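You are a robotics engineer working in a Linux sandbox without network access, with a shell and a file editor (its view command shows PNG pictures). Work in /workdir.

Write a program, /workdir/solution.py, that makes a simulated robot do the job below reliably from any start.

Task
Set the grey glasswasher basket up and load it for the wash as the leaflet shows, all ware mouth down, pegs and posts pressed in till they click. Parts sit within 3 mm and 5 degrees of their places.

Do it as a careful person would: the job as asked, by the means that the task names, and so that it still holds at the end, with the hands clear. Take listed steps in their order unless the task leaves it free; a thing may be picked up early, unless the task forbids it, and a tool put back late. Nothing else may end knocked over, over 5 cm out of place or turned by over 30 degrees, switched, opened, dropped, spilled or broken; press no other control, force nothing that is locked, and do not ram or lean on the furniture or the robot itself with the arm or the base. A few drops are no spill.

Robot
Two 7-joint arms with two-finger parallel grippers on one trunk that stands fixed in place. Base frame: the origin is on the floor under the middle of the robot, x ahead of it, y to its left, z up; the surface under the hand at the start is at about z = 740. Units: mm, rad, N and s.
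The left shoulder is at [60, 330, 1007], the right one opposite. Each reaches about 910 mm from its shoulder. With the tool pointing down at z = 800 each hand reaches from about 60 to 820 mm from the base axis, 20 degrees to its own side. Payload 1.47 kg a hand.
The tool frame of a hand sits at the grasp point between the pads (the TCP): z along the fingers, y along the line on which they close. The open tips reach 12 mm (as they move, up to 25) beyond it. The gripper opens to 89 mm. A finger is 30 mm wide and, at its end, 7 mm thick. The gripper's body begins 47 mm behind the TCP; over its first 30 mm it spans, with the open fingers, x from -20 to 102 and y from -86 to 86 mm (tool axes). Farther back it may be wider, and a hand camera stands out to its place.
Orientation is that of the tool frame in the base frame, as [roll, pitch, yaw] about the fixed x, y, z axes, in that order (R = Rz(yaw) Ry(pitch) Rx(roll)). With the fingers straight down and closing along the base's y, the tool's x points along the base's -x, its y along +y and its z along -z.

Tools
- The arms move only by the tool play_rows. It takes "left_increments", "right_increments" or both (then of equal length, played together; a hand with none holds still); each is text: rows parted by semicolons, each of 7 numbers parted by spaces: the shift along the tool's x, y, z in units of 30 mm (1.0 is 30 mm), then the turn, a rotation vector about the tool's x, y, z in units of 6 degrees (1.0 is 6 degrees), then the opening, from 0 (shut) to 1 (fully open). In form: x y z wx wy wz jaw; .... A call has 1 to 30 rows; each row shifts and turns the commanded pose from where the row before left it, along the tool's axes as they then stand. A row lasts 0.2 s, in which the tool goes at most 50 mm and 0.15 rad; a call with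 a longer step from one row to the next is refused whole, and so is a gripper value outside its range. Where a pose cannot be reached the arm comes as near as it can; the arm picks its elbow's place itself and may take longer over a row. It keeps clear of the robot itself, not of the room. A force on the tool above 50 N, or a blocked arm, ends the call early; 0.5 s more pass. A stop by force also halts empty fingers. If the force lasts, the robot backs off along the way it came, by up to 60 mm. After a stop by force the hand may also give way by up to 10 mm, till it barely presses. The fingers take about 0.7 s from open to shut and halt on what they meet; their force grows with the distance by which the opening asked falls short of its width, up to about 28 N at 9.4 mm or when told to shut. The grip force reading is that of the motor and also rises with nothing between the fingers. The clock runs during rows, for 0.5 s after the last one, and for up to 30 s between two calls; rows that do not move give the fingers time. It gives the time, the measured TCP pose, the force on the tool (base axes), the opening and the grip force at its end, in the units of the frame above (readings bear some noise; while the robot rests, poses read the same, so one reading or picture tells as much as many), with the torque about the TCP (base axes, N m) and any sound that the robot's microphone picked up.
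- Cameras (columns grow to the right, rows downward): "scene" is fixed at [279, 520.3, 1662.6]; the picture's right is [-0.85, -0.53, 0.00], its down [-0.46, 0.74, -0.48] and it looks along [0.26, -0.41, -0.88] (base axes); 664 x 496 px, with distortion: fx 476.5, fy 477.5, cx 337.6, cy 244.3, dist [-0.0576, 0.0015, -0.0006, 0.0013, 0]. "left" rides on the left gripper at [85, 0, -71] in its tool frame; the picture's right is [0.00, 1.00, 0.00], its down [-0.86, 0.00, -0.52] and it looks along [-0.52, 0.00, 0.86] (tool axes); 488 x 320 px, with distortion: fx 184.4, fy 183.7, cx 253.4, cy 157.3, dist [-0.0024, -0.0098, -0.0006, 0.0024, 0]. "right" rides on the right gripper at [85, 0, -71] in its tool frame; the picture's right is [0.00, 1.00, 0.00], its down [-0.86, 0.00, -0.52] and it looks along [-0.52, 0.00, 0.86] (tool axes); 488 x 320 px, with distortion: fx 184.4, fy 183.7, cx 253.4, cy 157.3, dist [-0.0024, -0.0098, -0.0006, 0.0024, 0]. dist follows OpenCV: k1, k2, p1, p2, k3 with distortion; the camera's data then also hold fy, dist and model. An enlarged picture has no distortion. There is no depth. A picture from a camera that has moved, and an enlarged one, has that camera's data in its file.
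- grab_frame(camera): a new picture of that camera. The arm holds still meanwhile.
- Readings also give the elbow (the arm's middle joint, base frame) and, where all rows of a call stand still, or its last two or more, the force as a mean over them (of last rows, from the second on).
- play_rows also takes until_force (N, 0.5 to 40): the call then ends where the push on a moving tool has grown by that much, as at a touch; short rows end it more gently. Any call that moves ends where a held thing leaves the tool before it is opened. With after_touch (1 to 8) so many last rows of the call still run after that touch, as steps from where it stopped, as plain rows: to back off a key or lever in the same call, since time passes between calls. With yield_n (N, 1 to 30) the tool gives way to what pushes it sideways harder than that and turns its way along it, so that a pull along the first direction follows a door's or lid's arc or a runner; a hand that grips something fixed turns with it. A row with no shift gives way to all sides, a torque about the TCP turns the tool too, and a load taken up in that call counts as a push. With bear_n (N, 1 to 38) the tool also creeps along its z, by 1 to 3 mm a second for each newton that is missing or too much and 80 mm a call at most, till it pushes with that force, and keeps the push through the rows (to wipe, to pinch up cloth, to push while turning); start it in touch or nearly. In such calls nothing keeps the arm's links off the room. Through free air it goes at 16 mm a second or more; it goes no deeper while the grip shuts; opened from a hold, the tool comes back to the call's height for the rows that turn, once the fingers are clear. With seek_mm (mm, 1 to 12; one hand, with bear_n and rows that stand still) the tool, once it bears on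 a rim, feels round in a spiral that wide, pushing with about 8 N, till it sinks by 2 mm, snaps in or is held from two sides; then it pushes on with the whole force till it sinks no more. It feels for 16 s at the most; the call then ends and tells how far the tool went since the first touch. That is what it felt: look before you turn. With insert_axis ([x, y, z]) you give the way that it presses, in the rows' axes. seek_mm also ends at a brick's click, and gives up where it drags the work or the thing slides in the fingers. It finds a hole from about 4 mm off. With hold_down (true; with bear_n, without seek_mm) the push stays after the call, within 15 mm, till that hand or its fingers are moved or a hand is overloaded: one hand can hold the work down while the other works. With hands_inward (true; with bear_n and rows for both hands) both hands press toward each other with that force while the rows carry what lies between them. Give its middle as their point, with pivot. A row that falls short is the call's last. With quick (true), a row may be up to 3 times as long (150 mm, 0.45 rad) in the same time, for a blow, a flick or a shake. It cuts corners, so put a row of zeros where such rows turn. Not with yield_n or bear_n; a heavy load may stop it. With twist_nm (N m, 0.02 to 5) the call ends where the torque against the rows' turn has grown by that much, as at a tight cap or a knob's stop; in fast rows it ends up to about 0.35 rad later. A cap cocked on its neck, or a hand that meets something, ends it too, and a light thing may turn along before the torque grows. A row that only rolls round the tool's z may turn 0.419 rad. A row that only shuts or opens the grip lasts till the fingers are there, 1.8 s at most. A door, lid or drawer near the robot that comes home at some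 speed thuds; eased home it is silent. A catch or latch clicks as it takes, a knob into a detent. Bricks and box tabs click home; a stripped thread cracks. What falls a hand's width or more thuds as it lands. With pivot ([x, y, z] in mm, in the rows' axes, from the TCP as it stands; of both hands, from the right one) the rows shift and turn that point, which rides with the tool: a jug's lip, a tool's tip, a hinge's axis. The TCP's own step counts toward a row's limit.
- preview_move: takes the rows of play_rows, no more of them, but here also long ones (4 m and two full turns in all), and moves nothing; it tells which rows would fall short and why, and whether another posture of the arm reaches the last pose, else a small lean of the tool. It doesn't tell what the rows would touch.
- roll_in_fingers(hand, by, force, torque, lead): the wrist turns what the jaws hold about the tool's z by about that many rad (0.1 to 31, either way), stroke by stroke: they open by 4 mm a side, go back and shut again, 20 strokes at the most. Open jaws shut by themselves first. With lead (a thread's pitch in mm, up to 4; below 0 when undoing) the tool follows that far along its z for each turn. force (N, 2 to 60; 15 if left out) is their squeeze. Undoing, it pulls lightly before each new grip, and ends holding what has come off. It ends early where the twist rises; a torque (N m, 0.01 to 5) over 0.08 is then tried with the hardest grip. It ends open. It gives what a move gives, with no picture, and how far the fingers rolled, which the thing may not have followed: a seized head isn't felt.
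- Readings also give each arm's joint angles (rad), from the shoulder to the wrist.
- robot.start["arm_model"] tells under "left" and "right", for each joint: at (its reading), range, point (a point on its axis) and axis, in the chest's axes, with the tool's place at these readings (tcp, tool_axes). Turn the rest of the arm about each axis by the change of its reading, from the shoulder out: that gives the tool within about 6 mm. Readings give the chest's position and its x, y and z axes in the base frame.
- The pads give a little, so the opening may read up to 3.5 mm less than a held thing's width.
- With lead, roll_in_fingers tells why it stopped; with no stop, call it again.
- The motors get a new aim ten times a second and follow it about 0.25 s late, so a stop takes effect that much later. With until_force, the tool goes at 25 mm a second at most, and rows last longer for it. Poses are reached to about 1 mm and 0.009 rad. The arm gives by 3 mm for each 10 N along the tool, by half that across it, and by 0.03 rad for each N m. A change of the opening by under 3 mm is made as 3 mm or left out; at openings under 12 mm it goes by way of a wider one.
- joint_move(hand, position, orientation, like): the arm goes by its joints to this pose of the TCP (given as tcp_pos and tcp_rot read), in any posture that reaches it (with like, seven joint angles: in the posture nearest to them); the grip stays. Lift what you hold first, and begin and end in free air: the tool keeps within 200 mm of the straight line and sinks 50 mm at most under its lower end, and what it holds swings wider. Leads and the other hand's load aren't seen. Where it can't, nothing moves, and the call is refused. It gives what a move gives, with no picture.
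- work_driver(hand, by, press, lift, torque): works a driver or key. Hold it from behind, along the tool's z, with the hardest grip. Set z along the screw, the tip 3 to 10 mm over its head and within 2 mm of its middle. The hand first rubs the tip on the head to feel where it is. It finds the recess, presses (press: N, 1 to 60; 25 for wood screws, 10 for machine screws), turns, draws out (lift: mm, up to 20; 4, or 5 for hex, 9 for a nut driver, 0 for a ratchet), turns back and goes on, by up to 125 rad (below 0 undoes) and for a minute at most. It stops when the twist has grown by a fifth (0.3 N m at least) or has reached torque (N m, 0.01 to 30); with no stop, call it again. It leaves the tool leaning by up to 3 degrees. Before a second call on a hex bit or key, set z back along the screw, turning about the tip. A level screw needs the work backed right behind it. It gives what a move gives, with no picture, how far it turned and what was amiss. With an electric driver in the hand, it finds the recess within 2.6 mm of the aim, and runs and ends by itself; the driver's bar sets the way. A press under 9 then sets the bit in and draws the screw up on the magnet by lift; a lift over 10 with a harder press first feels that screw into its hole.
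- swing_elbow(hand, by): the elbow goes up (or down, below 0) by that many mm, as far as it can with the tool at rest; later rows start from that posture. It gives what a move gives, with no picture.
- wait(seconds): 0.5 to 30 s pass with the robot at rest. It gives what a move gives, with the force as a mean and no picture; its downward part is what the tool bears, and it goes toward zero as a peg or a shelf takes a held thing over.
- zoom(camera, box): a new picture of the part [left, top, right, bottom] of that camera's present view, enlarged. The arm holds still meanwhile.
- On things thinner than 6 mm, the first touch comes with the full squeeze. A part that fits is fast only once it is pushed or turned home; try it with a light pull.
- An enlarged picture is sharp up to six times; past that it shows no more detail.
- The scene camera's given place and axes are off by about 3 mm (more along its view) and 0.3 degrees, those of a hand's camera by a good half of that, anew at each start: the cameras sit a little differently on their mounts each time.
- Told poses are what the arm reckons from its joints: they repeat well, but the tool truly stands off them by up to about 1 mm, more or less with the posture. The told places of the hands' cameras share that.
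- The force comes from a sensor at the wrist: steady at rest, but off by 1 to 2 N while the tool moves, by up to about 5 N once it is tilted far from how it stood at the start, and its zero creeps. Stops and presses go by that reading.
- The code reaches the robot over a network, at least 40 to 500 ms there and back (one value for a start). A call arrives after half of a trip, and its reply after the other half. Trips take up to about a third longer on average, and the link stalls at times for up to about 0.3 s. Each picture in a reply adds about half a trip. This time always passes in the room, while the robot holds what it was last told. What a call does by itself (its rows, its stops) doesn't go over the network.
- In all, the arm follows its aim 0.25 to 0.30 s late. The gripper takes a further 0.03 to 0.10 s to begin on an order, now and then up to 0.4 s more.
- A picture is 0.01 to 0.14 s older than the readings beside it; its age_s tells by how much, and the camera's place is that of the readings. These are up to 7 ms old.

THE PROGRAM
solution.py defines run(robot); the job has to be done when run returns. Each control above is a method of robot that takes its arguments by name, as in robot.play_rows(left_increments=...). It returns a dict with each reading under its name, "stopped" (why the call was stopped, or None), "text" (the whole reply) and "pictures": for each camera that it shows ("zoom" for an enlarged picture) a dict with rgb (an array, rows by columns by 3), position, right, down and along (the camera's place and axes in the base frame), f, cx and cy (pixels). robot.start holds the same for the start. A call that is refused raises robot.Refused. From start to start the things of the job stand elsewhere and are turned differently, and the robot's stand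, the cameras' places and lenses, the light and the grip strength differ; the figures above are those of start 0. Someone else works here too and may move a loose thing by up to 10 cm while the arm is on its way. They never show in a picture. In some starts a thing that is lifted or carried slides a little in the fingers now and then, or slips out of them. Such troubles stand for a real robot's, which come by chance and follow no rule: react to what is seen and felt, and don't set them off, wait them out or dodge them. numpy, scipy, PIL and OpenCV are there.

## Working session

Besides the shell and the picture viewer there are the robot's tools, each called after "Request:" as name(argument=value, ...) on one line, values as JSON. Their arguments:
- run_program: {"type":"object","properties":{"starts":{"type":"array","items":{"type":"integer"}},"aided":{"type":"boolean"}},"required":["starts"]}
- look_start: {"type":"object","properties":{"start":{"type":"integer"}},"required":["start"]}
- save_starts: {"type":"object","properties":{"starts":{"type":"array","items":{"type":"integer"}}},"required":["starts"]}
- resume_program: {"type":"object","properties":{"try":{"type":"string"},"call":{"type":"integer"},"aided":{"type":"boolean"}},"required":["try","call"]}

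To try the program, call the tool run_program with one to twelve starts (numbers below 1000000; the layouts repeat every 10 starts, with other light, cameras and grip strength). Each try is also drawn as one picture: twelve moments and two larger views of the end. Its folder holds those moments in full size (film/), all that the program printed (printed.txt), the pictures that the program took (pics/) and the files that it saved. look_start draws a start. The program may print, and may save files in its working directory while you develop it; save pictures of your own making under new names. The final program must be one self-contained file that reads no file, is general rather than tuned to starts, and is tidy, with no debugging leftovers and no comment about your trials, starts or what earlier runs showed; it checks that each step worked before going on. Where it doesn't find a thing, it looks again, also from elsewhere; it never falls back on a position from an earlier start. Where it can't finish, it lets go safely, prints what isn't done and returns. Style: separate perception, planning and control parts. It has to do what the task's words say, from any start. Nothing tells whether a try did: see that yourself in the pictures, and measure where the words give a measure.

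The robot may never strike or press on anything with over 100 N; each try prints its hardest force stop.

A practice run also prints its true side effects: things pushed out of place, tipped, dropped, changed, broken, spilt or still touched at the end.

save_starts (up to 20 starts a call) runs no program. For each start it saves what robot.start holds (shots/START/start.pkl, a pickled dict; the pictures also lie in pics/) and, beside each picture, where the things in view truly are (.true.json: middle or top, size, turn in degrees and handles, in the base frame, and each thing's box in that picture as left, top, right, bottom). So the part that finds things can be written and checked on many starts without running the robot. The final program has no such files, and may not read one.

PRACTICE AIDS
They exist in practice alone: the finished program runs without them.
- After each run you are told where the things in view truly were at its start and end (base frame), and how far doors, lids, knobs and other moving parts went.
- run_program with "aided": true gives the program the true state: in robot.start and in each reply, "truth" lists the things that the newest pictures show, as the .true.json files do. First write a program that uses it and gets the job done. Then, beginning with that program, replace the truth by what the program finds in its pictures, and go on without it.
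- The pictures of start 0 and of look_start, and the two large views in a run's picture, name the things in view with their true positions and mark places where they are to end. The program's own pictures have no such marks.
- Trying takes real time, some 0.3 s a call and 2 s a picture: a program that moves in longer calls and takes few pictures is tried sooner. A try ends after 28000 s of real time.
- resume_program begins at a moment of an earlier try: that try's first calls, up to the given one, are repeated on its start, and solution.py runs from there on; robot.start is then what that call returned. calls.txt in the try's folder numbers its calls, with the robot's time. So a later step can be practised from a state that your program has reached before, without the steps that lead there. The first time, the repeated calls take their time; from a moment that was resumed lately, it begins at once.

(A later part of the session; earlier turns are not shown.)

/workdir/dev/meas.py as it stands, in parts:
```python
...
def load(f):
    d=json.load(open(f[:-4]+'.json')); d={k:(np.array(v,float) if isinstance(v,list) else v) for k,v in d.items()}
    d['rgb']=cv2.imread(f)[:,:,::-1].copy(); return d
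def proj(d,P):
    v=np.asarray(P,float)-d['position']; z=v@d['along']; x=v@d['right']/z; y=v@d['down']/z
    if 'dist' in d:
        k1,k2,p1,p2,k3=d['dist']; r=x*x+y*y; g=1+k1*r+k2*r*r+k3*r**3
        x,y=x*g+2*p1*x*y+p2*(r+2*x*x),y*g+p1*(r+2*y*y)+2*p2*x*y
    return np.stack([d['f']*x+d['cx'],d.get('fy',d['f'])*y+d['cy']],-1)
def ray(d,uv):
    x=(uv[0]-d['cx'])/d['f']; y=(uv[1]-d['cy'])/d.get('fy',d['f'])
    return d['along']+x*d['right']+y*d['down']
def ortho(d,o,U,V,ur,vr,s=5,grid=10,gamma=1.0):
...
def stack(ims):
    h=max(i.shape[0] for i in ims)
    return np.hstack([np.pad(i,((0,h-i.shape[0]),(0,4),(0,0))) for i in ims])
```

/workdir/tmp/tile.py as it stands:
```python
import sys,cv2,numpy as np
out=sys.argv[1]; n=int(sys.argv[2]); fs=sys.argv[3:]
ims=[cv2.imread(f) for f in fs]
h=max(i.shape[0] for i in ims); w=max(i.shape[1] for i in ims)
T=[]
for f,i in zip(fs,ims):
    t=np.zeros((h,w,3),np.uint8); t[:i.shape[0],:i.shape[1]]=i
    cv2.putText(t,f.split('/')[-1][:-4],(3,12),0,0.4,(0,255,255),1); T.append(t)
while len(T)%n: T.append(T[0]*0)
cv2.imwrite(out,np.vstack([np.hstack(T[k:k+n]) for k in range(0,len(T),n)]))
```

Request:
run_program(starts=[4])

```text
start 4: the program ran to its end; ended at 113 s after 87 calls; force stops 0; side effects: none; picture: runs/008_start4/film.png
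truly, at the start (base frame, mm): long divider middle [579.0, -272.0, 771.0], turned -88.0 degrees; cross divider middle [679.0, -269.0, 771.0], turned -88.0 degrees; long divider middle [629.0, -271.0, 771.0], turned -88.0 degrees; cross divider middle [729.0, -267.0, 771.0], turned -88.0 degrees; amber water glass middle [579.0, 277.0, 781.0], turned 87.0 degrees; amber water glass middle [476.0, 202.0, 781.0], turned 87.0 degrees; amber water glass middle [681.0, 351.0, 781.0], turned 87.0 degrees; green water glass middle [486.0, 362.0, 784.0], turned 87.0 degrees; green water glass middle [574.0, 197.0, 784.0], turned 87.0 degrees; green water glass middle [677.0, 271.0, 784.0], turned 87.0 degrees; red coffee beaker middle [481.0, 282.0, 782.0], turned 87.0 degrees; red coffee beaker middle [583.0, 357.0, 782.0], turned 87.0 degrees; red coffee beaker middle [672.0, 191.0, 782.0], turned 87.0 degrees; stacking post middle [779.0, -9.0, 751.0], turned 119.0 degrees; stacking post middle [549.0, -279.0, 759.0], turned 1.0 degrees; stacking post middle [443.0, -342.0, 759.0], turned -128.0 degrees
truly, at the end (base frame, mm): long divider middle [579.0, -272.0, 771.0], turned -88.0 degrees; cross divider middle [679.0, -269.0, 771.0], turned -88.0 degrees; long divider middle [629.0, -271.0, 771.0], turned -88.0 degrees; cross divider middle [729.0, -267.0, 771.0], turned -88.0 degrees; amber water glass middle [579.0, 277.0, 781.0], turned 87.0 degrees; amber water glass middle [476.0, 202.0, 781.0], turned 87.0 degrees; amber water glass middle [681.0, 351.0, 781.0], turned 87.0 degrees; green water glass middle [486.0, 362.0, 784.0], turned 87.0 degrees; green water glass middle [574.0, 197.0, 784.0], turned 87.0 degrees; green water glass middle [677.0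, 271.0, 784.0], turned 87.0 degrees; red coffee beaker middle [481.0, 282.0, 782.0], turned 87.0 degrees; red coffee beaker middle [583.0, 357.0, 782.0], turned 87.0 degrees; red coffee beaker middle [672.0, 191.0, 782.0], turned 87.0 degrees; stacking post middle [779.0, -9.0, 751.0], turned 119.0 degrees; stacking post middle [549.0, -279.0, 759.0], turned 1.0 degrees; stacking post middle [443.0, -342.0, 759.0], turned -128.0 degrees
jm right [ 0.03 -0.3   0.04  2.11  0.01  1.33  0.07] 0.0 -> [ 0.04 -0.3   0.04  2.11  0.01  1.33  0.07] [-0.2 -0.6 -0.1] [-0.02  0.   -0.11] dt 3.6
jm left [-0.08 -0.45 -0.1   2.23 -0.05  1.36 -0.16] 0.0 -> [-0.05 -0.45 -0.13  2.23 -0.05  1.36 -0.15] [-0.1  0.4  0.5] [-0.09  0.11  0.23] dt 3.8000000000000003
right [575.   3. 790.] 0 31 [-0.  -0.5  0.4] 11.7
right [575.   3. 790.] 60 31 [-0.6  1.2  0.6] 14.3
right [575.   3. 790.] 120 31 [ 0.8 -1.1 -0.2] 17.0
right [ 465. -107.  790.] 0 31 [-0.4 -0.8  0.1] 21.0
right [465. 113. 790.] 0 31 [-0.7  1.1 -0.4] 23.0
right [685. 113. 790.] 0 31 [-0.2  1.3  0.5] 25.7
right [ 685. -107.  790.] 0 31 [ 0.8 -1.1  1. ] 27.8
right [575. 113. 790.] 0 31 [ 0.8 -0.4 -1.4] 30.7
right [ 575. -107.  790.] 0 31 [-0.7  0.3  0.4] 33.5
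right [685.   3. 790.] 0 31 [-0.4 -0.9 -0.3] 36.0
right [465.   3. 790.] 0 31 [0.1 0.4 0.6] 38.1
right [575. 113. 770.] 90 65 [-0.8 -0.6 -0.3] 41.4
right [575. 113. 770.] 90 65 [1.1 0.9 0.2] 42.5
right [685.   3. 770.] 0 65 [ 0.8 -0.2  0. ] 46.6
right [685.   3. 770.] 0 65 [-0.7 -0.1 -0.8] 48.5
right [ 465. -107.  770.] 0 75 [-0.7  1.4 -0.7] 50.8
right [455. -35. 748.] 0 31 [0.5 0.1 1.2] 53.0
right [455. -35. 748.] -60 10 [-0.4  0.9 -1.2] 55.5
right [ 420. -105.  748.] 0 31 [ 0.2 -1.5  0.2] 58.2
right [ 420. -105.  748.] -60 10 [-0.4  0.7  0.4] 60.7
right [ 549. -279.  759.] 0 31 [1.  0.2 0. ] 63.2
right [ 549. -279.  759.] -60 10 [-0.6 -0.6 -0.6] 65.8
right [ 443. -342.  759.] 0 31 [1.2 0.5 0.7] 69.3
right [ 443. -342.  759.] -60 10 [-1.2 -0.3 -0.6] 72.6
right [ 590. -272.  770.] 0 31 [ 0.6 -0.8 -0.3] 75.2
right [ 590. -272.  770.] -50 31 [ 0.   1.1 -0. ] 77.6
right [ 590. -272.  770.] 0 70 [-0.3 -0.6  0.2] 80.1
right [ 590. -310.  770.] 0 70 [-0.1  0.4 -0.2] 81.2
right [ 590. -370.  770.] 0 70 [ 1.  -0.4 -0.2] 82.6
right [ 680. -272.  770.] 0 50 [0.3 0.3 0.2] 84.6
right [ 480. -272.  755.] 0 70 [37.5  0.1 15.1] 86.7
right [ 740. -560.  800.] 0 31 [ 0.1  0.5 -0.3] 90.1
right [ 740. -560.  800.] -30 65 [ 0.3 -0.2  0.4] 93.0
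left [579. 277. 790.] 0 31 [-0.5 -0.  -0.4] 97.4
left [579. 277. 790.] 0 70 [ 0.6 -1.4 -0.8] 100.6
left [476. 202. 780.] 0 80 [ 3.6 15.6 30.5] 102.6
left [481. 282. 780.] 0 80 [  0.2 -28.9  13.3] 105.4
left [486. 362. 780.] 0 80 [  -4.  -105.9   11.9] 106.6
left [850.  30. 850.] 0 60 [-0.1 -0.3  0.4] 111.0
left [850.  30. 850.] -30 60 [-0.5 -0.5 -1.1] 113.2
```

```bash
cd /workdir; Z=($(ls runs/008_start4/pics/*_zoom.png)); echo ${#Z[@]}; python3 tmp/tile.py tmp/a.png 4 ${Z[@]:0:20}; python3 tmp/tile.py tmp/b.png 4 ${Z[@]:20:24}
```

```text
43
```

View /workdir/tmp/a.png

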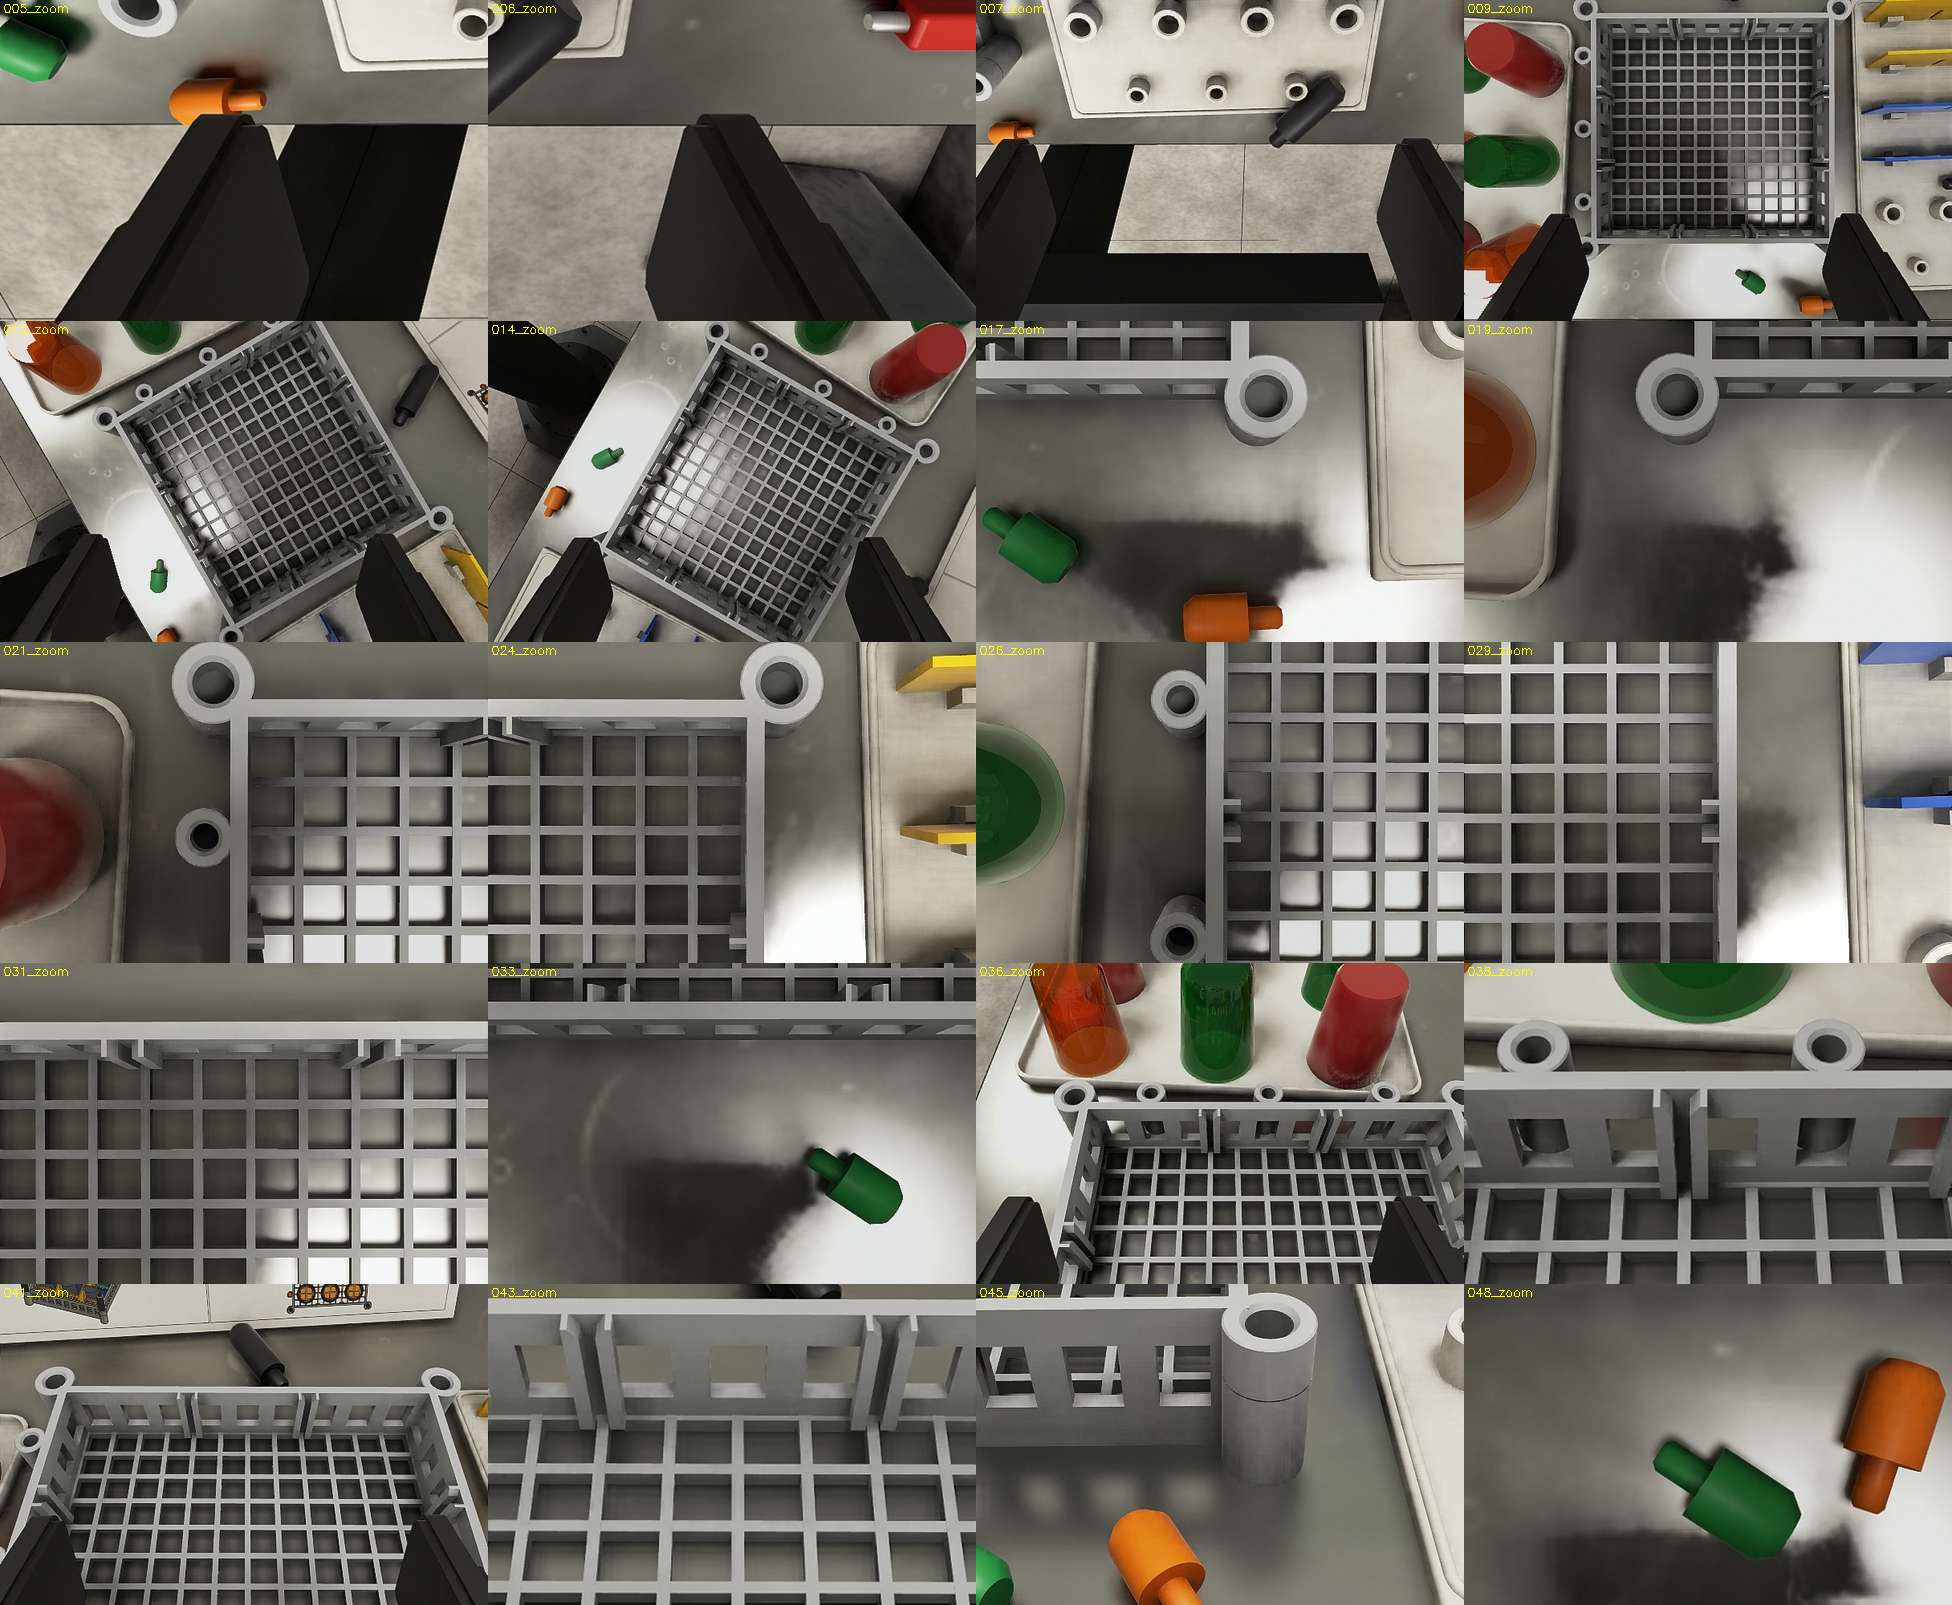

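View /workdir/tmp/b.png

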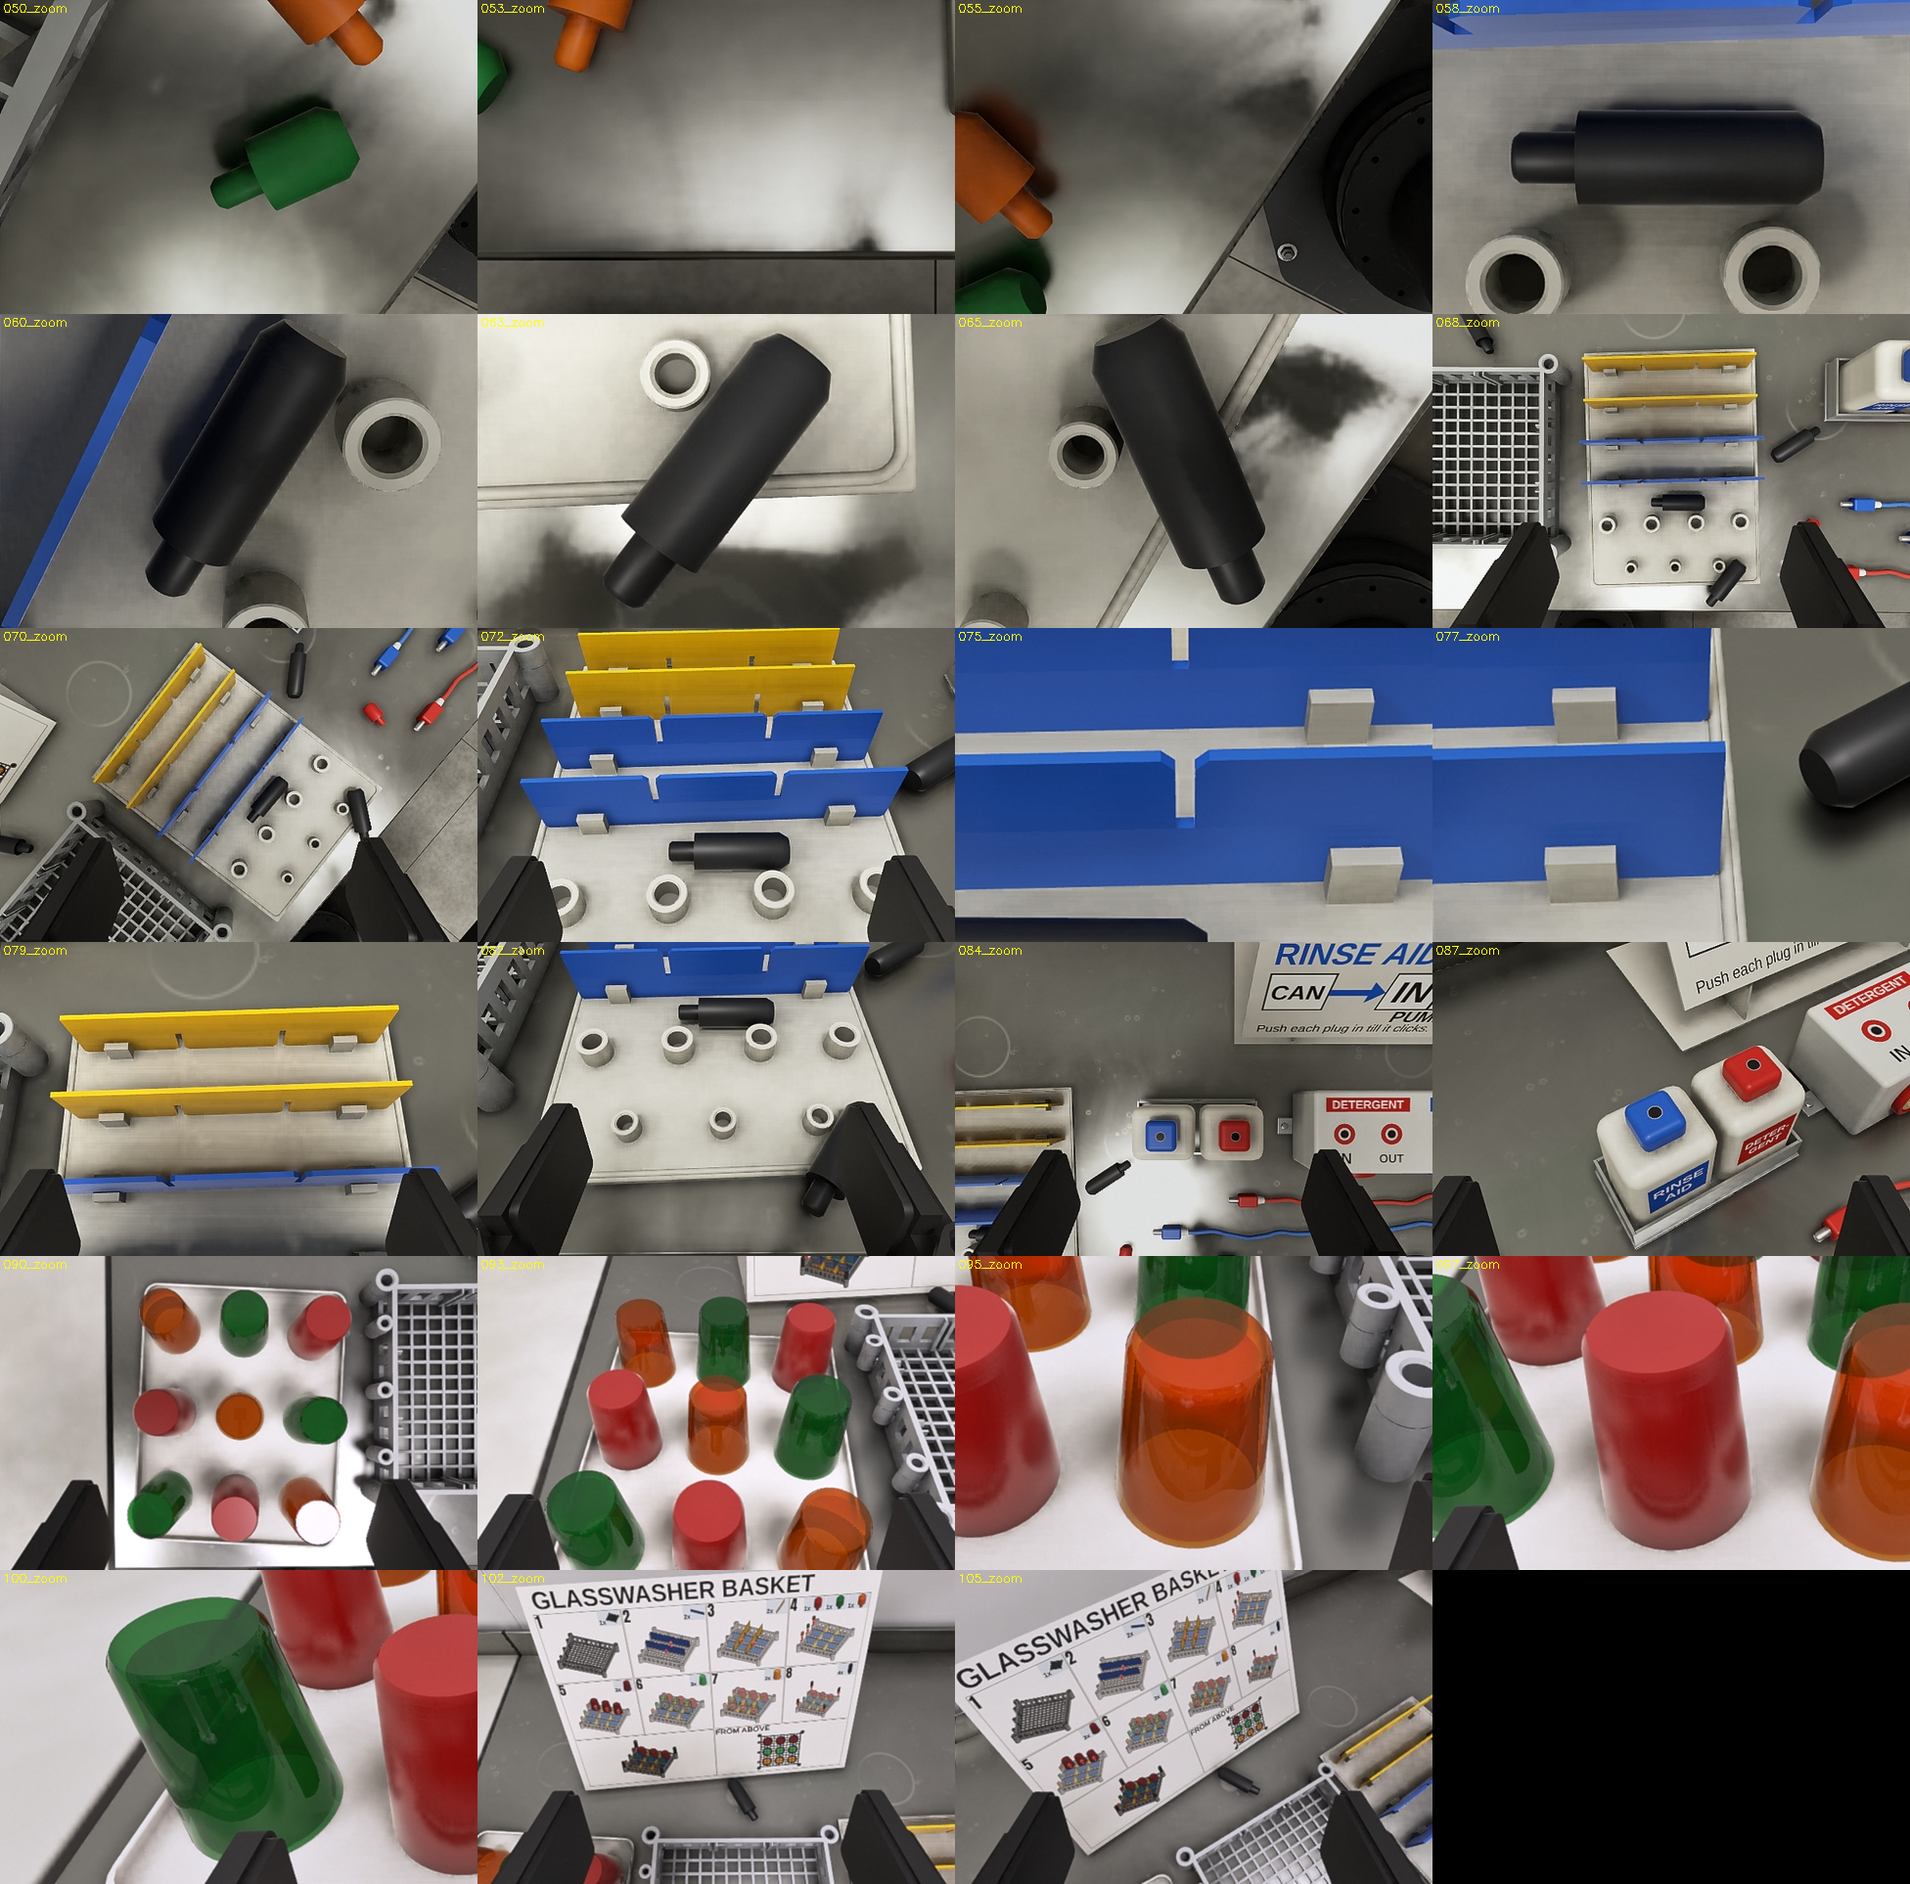

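```bash
cd /workdir; cat > tmp/g.py <<'E'
import sys; sys.path.insert(0,'dev')
from meas import *
P='runs/008_start4/pics/%03d_zoom.png'
def tri(obs):
    A=np.zeros((3,3));b=np.zeros(3)
    for n,uv in obs:
        d=load(P%n); r=ray(d,uv); r/=np.linalg.norm(r); M=np.eye(3)-np.outer(r,r); A+=M; b+=M@d['position']
    return np.linalg.solve(A,b).round(1)
print('FL',tri([(21,(212,41)),(41,(55,97)),(14,(438,129))]))
print('FR',tri([(24,(294,41)),(41,(441,98)),(12,(440,197))]))
print('NR',tri([(17,(289,75)),(45,(293,36))]))
print('NL',tri([(19,(213,75)),(36,(99,133)),(12,(105,98))]))
print('cap blue',tri([(84,(210,199)),(87,(227,175))]),'cap red',tri([(84,(287,199)),(87,(328,126))]))
print('leaflet',tri([(102,(110,224)),(105,(136,290))]),tri([(102,(375,202)),(105,(353,148))]),tri([(102,(413,3)),(105,(335,-10))]))
print('holder sock',tri([(58,(49,290)),(72,(194,273)),(82,(204,100))]),tri([(58,(323,278)),(60,(399,131)),(72,(302,270)),(82,(290,99))]))
print('peg sock',tri([(63,(202,61)),(65,(131,144)),(82,(348,178))]))
im=ortho(load(P%9),[0,0,790],[0,-1,0],[-1,0,0],(-150,150),(-735,-440),3.2,20)
cv2.imwrite('tmp/a.png',im)
E
python3 tmp/g.py
```

```text
FL [719.6 122.8 788.6]
FR [ 719.4 -119.3  790.6]
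NR [ 490.3 -118.7  790. ]
NL [488.2 122.4 788.1]
cap blue [ 700.1 -522.7  863.5] cap red [ 700.2 -603.   863.7]
leaflet [794.7 241.8 748. ] [ 832.3 -181.2  739.7] [ 928.1 -135.3 1017.8]
holder sock [ 519.7 -240.5  764.1] [ 523.  -300.2  758.5]
peg sock [ 466.6 -331.7  757.2]
```

```bash
cd /workdir; cat > dev/fitdev.py <<'E'
import sys; sys.path.insert(0,'/workdir/dev')
from meas import *
from scipy.optimize import least_squares
from scipy.spatial.transform import Rotation as Rot
from scipy.ndimage import map_coordinates, gaussian_filter
def withhe(d,he):
    A=np.array([d['right'],d['down'],d['along']]); e=dict(d)
    e['position']=d['position']+he[:3]@A
    B=Rot.from_rotvec(np.radians(he[3:6])).as_matrix().T@A
    e['right'],e['down'],e['along']=B; return e
def edges(F,uv,n,reach,sign):
    st=np.arange(-reach,reach+.01,0.25)
    p=uv[:,None]+n[:,None]*st[None,:,None]
    prof=map_coordinates(F,[p[...,1],p[...,0]],order=1,mode='nearest')
    g=prof[:,:-4]-prof[:,4:]
    g=np.abs(g) if sign==0 else g*sign
    k=g.argmax(1); s=g.max(1)
    w=np.clip(g-0.6*s[:,None],0,None)*(np.abs(np.arange(g.shape[1])[None]-k[:,None])<7)
    off=(w*st[2:-2]).sum(1)/np.maximum(w.sum(1),1e-9)
    ok=(uv[:,0]>3)&(uv[:,1]>3)&(uv[:,0]<F.shape[1]-4)&(uv[:,1]<F.shape[0]-4)&(k>0)&(k<g.shape[1]-1)
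    return off,np.where(ok,s,0)
def ring(c,r,n=40,out=1):
    a=np.arange(n)*2*np.pi/n; d=np.c_[np.cos(a),np.sin(a),0*a]
    return np.array(c)+r*d,np.c_[-d[:,1],d[:,0],0*a],d*out
def seg(a,b,out,n=20):
    a=np.array(a,float);b=np.array(b,float);t=(np.arange(n)+.5)/n
    return a+t[:,None]*(b-a),np.tile((b-a)/np.linalg.norm(b-a),(n,1)),np.tile(np.array(out,float),(n,1))
def cat(L): return [np.vstack(x) for x in zip(*L)]
def normals(d,P,T,O):
    uv=proj(d,P); t=proj(d,P+T*.1)-uv; o=proj(d,P+O*.1)-uv
    n=np.c_[t[:,1],-t[:,0]]; n/=np.linalg.norm(n,axis=1)[:,None]+1e-12
    return uv,n*np.sign((n*o).sum(1))[:,None]
def fit(model,x0,feats,reaches,prior=None,sign=0,minst=4,verbose=True):
    # model(x)-> list of (cam,P,T,O)
    x=np.array(x0,float)
    for reach in reaches:
        obs=[]
        for (d,P,T,O),F in zip(model(x),feats):
            uv,n=normals(d,P,T,O); dep=(P-d['position'])@d['along']; px=d['f']/np.median(dep)
            off,s=edges(F,uv,n,max(2,reach*px),sign); ok=(s>minst)&(dep>0)
            obs.append((ok,(uv+n*off[:,None])[ok],n[ok],px))
        def res(x):
            r=[((proj(m[0],m[1][ok])-t)*n).sum(1)/px for m,(ok,t,n,px) in zip(model(x),obs)]
            return np.concatenate(r+([prior(x)] if prior else []))
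        s=least_squares(res,x,loss='cauchy',f_scale=max(.15,reach/5),max_nfev=15); x=s.x
        if verbose: print(reach,len(s.fun),np.median(np.abs(s.fun)).round(3))
    return x
def draw(d,P,col=(0,255,0),im=None,s=2):
    if im is None: im=cv2.resize(d['rgb'][:,:,::-1],None,fx=s,fy=s,interpolation=cv2.INTER_CUBIC)
    for u,v in proj(d,P):
        if abs(u)<2000 and abs(v)<2000: cv2.circle(im,(int(round((u+.5)*s-.5)),int(round((v+.5)*s-.5))),1,col,-1)
    return im
E
cat > tmp/g.py <<'E'
import sys; sys.path.insert(0,'dev')
from fitdev import *
np.set_printoptions(precision=2,suppress=True,linewidth=150)
P='runs/008_start4/pics/%03d_zoom.png'
ns=[9,12,14,17,19,21,24,26,29,31,33,36,38,41,43,45]
D=[load(P%n) for n in ns]; F=[gaussian_filter(d['rgb'].mean(2),.7) for d in D]
names='x y z yaw hx hy wall cx cy R r px py pR pr'.split()
x0=[604.5,1.8,789.5,0,106,112,5,115,121,12,5.7,69,124,8,3.7]+[0]*6+[0]*(3*len(D))
def shape(x):
    hx,hy,w,cx,cy,R,r,px,py,pR,pr=x[4:15]; L=[]
    for a in(-1,1):
        for b in(-1,1): L+=[ring([a*cx,b*cy,0],R),ring([a*cx,b*cy,-2],r,out=-1)]
        L+=[seg([a*hx,-100,0],[a*hx,100,0],[-a,0,0],60),seg([a*(hx+w),-100,0],[a*(hx+w),100,0],[a,0,0],60)]
        L+=[seg([-95,a*hy,0],[95,a*hy,0],[0,-a,0],60),seg([-95,a*(hy+w),0],[95,a*(hy+w),0],[0,a,0],60)]
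    for k in(-1,0,1): L+=[ring([k*px,py,0],pR),ring([k*px,py,-1.5],pr,out=-1)]
    return cat(L)
def model(x):
    Pn,T,O=shape(x); R=Rot.from_euler('z',x[3],degrees=True).as_matrix()
    out=[]
    for i,d in enumerate(D):
        e=withhe(d,x[15:21]); e['position']=e['position']+x[21+3*i:24+3*i]
        out.append((e,Pn@R.T+x[:3],T@R.T,O@R.T))
    return out
x=fit(model,x0,F,[2.5,2,1.5,1,.7],prior=lambda x:np.r_[x[15:18]*.05,x[18:21]*.5,x[21:]*.3],sign=1)
print(dict(zip(names,x[:15].round(2).tolist()))); print(x[15:21]); print(x[21:].reshape(-1,3).T)
np.save('tmp/bx.npy',x)
M=model(x)
ims=[]
def o(i,org,U,V,ur,vr,s,g):
    return ortho(M[ns.index(i)][0],np.array(org)+x[:3],U,V,ur,vr,s,g)
a=stack([o(43,[x[4]-5,0,0],[0,-1,0],[0,0,-1],(20,52),(-6,50),8,5),o(38,[0,x[5]-5,0],[1,0,0],[0,0,-1],(-52,-20),(-6,50),8,5),o(21,[0,0,0],[0,-1,0],[-1,0,0],(-138,-100),(-130,-58),7,5),o(45,[-x[7],-x[8],0],[0,-1,0],[0,0,-1],(-20,20),(-12,60),7,5)])
cv2.imwrite('tmp/a.png',a)
E
python3 tmp/g.py
```

```text
2.5 3545 0.101
2 4476 0.071
1.5 4577 0.068
1 4554 0.066
0.7 4531 0.064
{'x': 605.49, 'y': -0.55, 'z': 789.52, 'yaw': -0.02, 'hx': 105.06, 'hy': 111.08, 'wall': 5.13, 'cx': 115.18, 'cy': 121.21, 'R': 11.88, 'r': 6.19, 'px': 70.07, 'py': 123.69, 'pR': 8.3, 'pr': 4.18}
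[ 3.01 -0.37  1.4  -0.09 -0.05  0.11]
[[-0.41 -0.23 -0.09 -0.24  0.    0.6   0.6   0.05 -0.    0.22 -0.18  0.14  0.16  0.09  0.02 -0.53]
 [-0.4  -0.63 -0.05 -0.16  0.17  0.37  0.08  0.37 -0.05 -0.    0.   -0.05  0.56 -0.24  0.    0.03]
 [-1.37 -0.84 -0.67  0.12 -0.09  0.17  0.17 -0.1  -0.15  2.61  0.49  0.19  0.38 -0.43  0.05 -0.03]]
```

View /workdir/tmp/a.png

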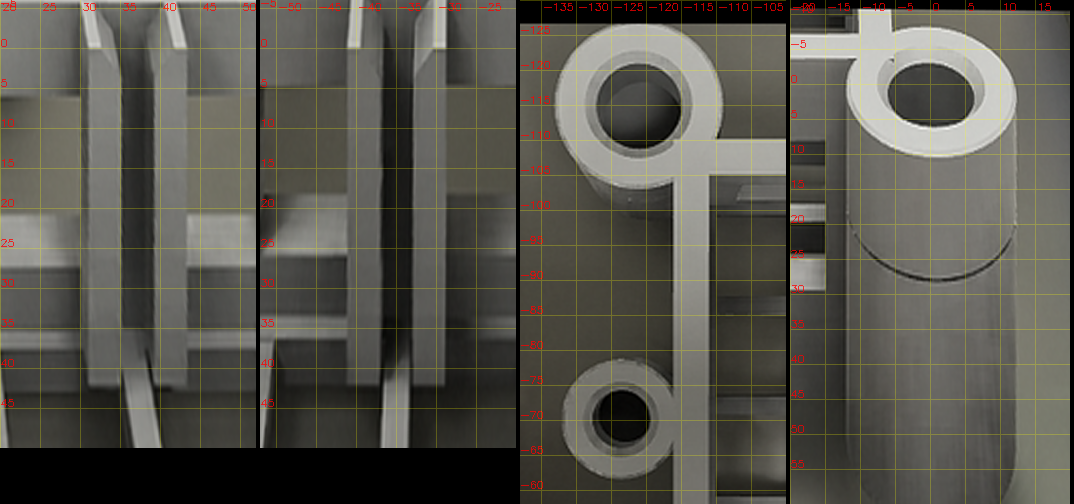

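```bash
cd /workdir; cat > tmp/g2.py <<'E'
import sys; sys.path.insert(0,'dev')
from fitdev import *
P='runs/008_start4/pics/%03d_zoom.png'
x=np.load('tmp/bx.npy'); he=x[15:21]
L=lambda n: withhe(load(P%n),he)
c,s=np.cos(np.radians(2)),np.sin(np.radians(2)); X=np.array([c,s,0]);Y=np.array([-s,c,0]);Z=np.array([0,0,1.])
o=np.array([579,-272,748.])
a=stack([ortho(L(75),o-1.5*X,-Y,-Z,(20,90),(-54,6),6,5),ortho(L(77),o-1.5*X,-Y,-Z,(70,120),(-54,6),6,5),ortho(L(79),o+148.5*X,-Y,-Z,(20,115),(-54,6),6,5)])
def part(n,ctr,ang,r,l):
    U=np.array([np.cos(np.radians(ang)),np.sin(np.radians(ang)),0]); return ortho(L(n),ctr,U,np.cross(U,Z),(-l,l),(-r,r),7,5,gamma=.7)
b=stack([part(58,[549,-279,759],91,20,40),part(48,[452,-40,749],57,20,25),part(48,[475,-80,749],162,20,28)])
h=ortho(L(68),o,-Y,-X,(-120,120),(-175,165),2.2,20)
h2=ortho(L(68),o+14*Z,-Y,-X,(-120,120),(-175,165),2.2,20)
cv2.imwrite('tmp/b.png',stack([h,h2]))
w=max(a.shape[1],b.shape[1])
cv2.imwrite('tmp/a.png',np.vstack([np.pad(i,((0,0),(0,w-i.shape[1]),(0,0))) for i in (a,b)]))
E
python3 tmp/g2.py
```

```text
(no output)
```

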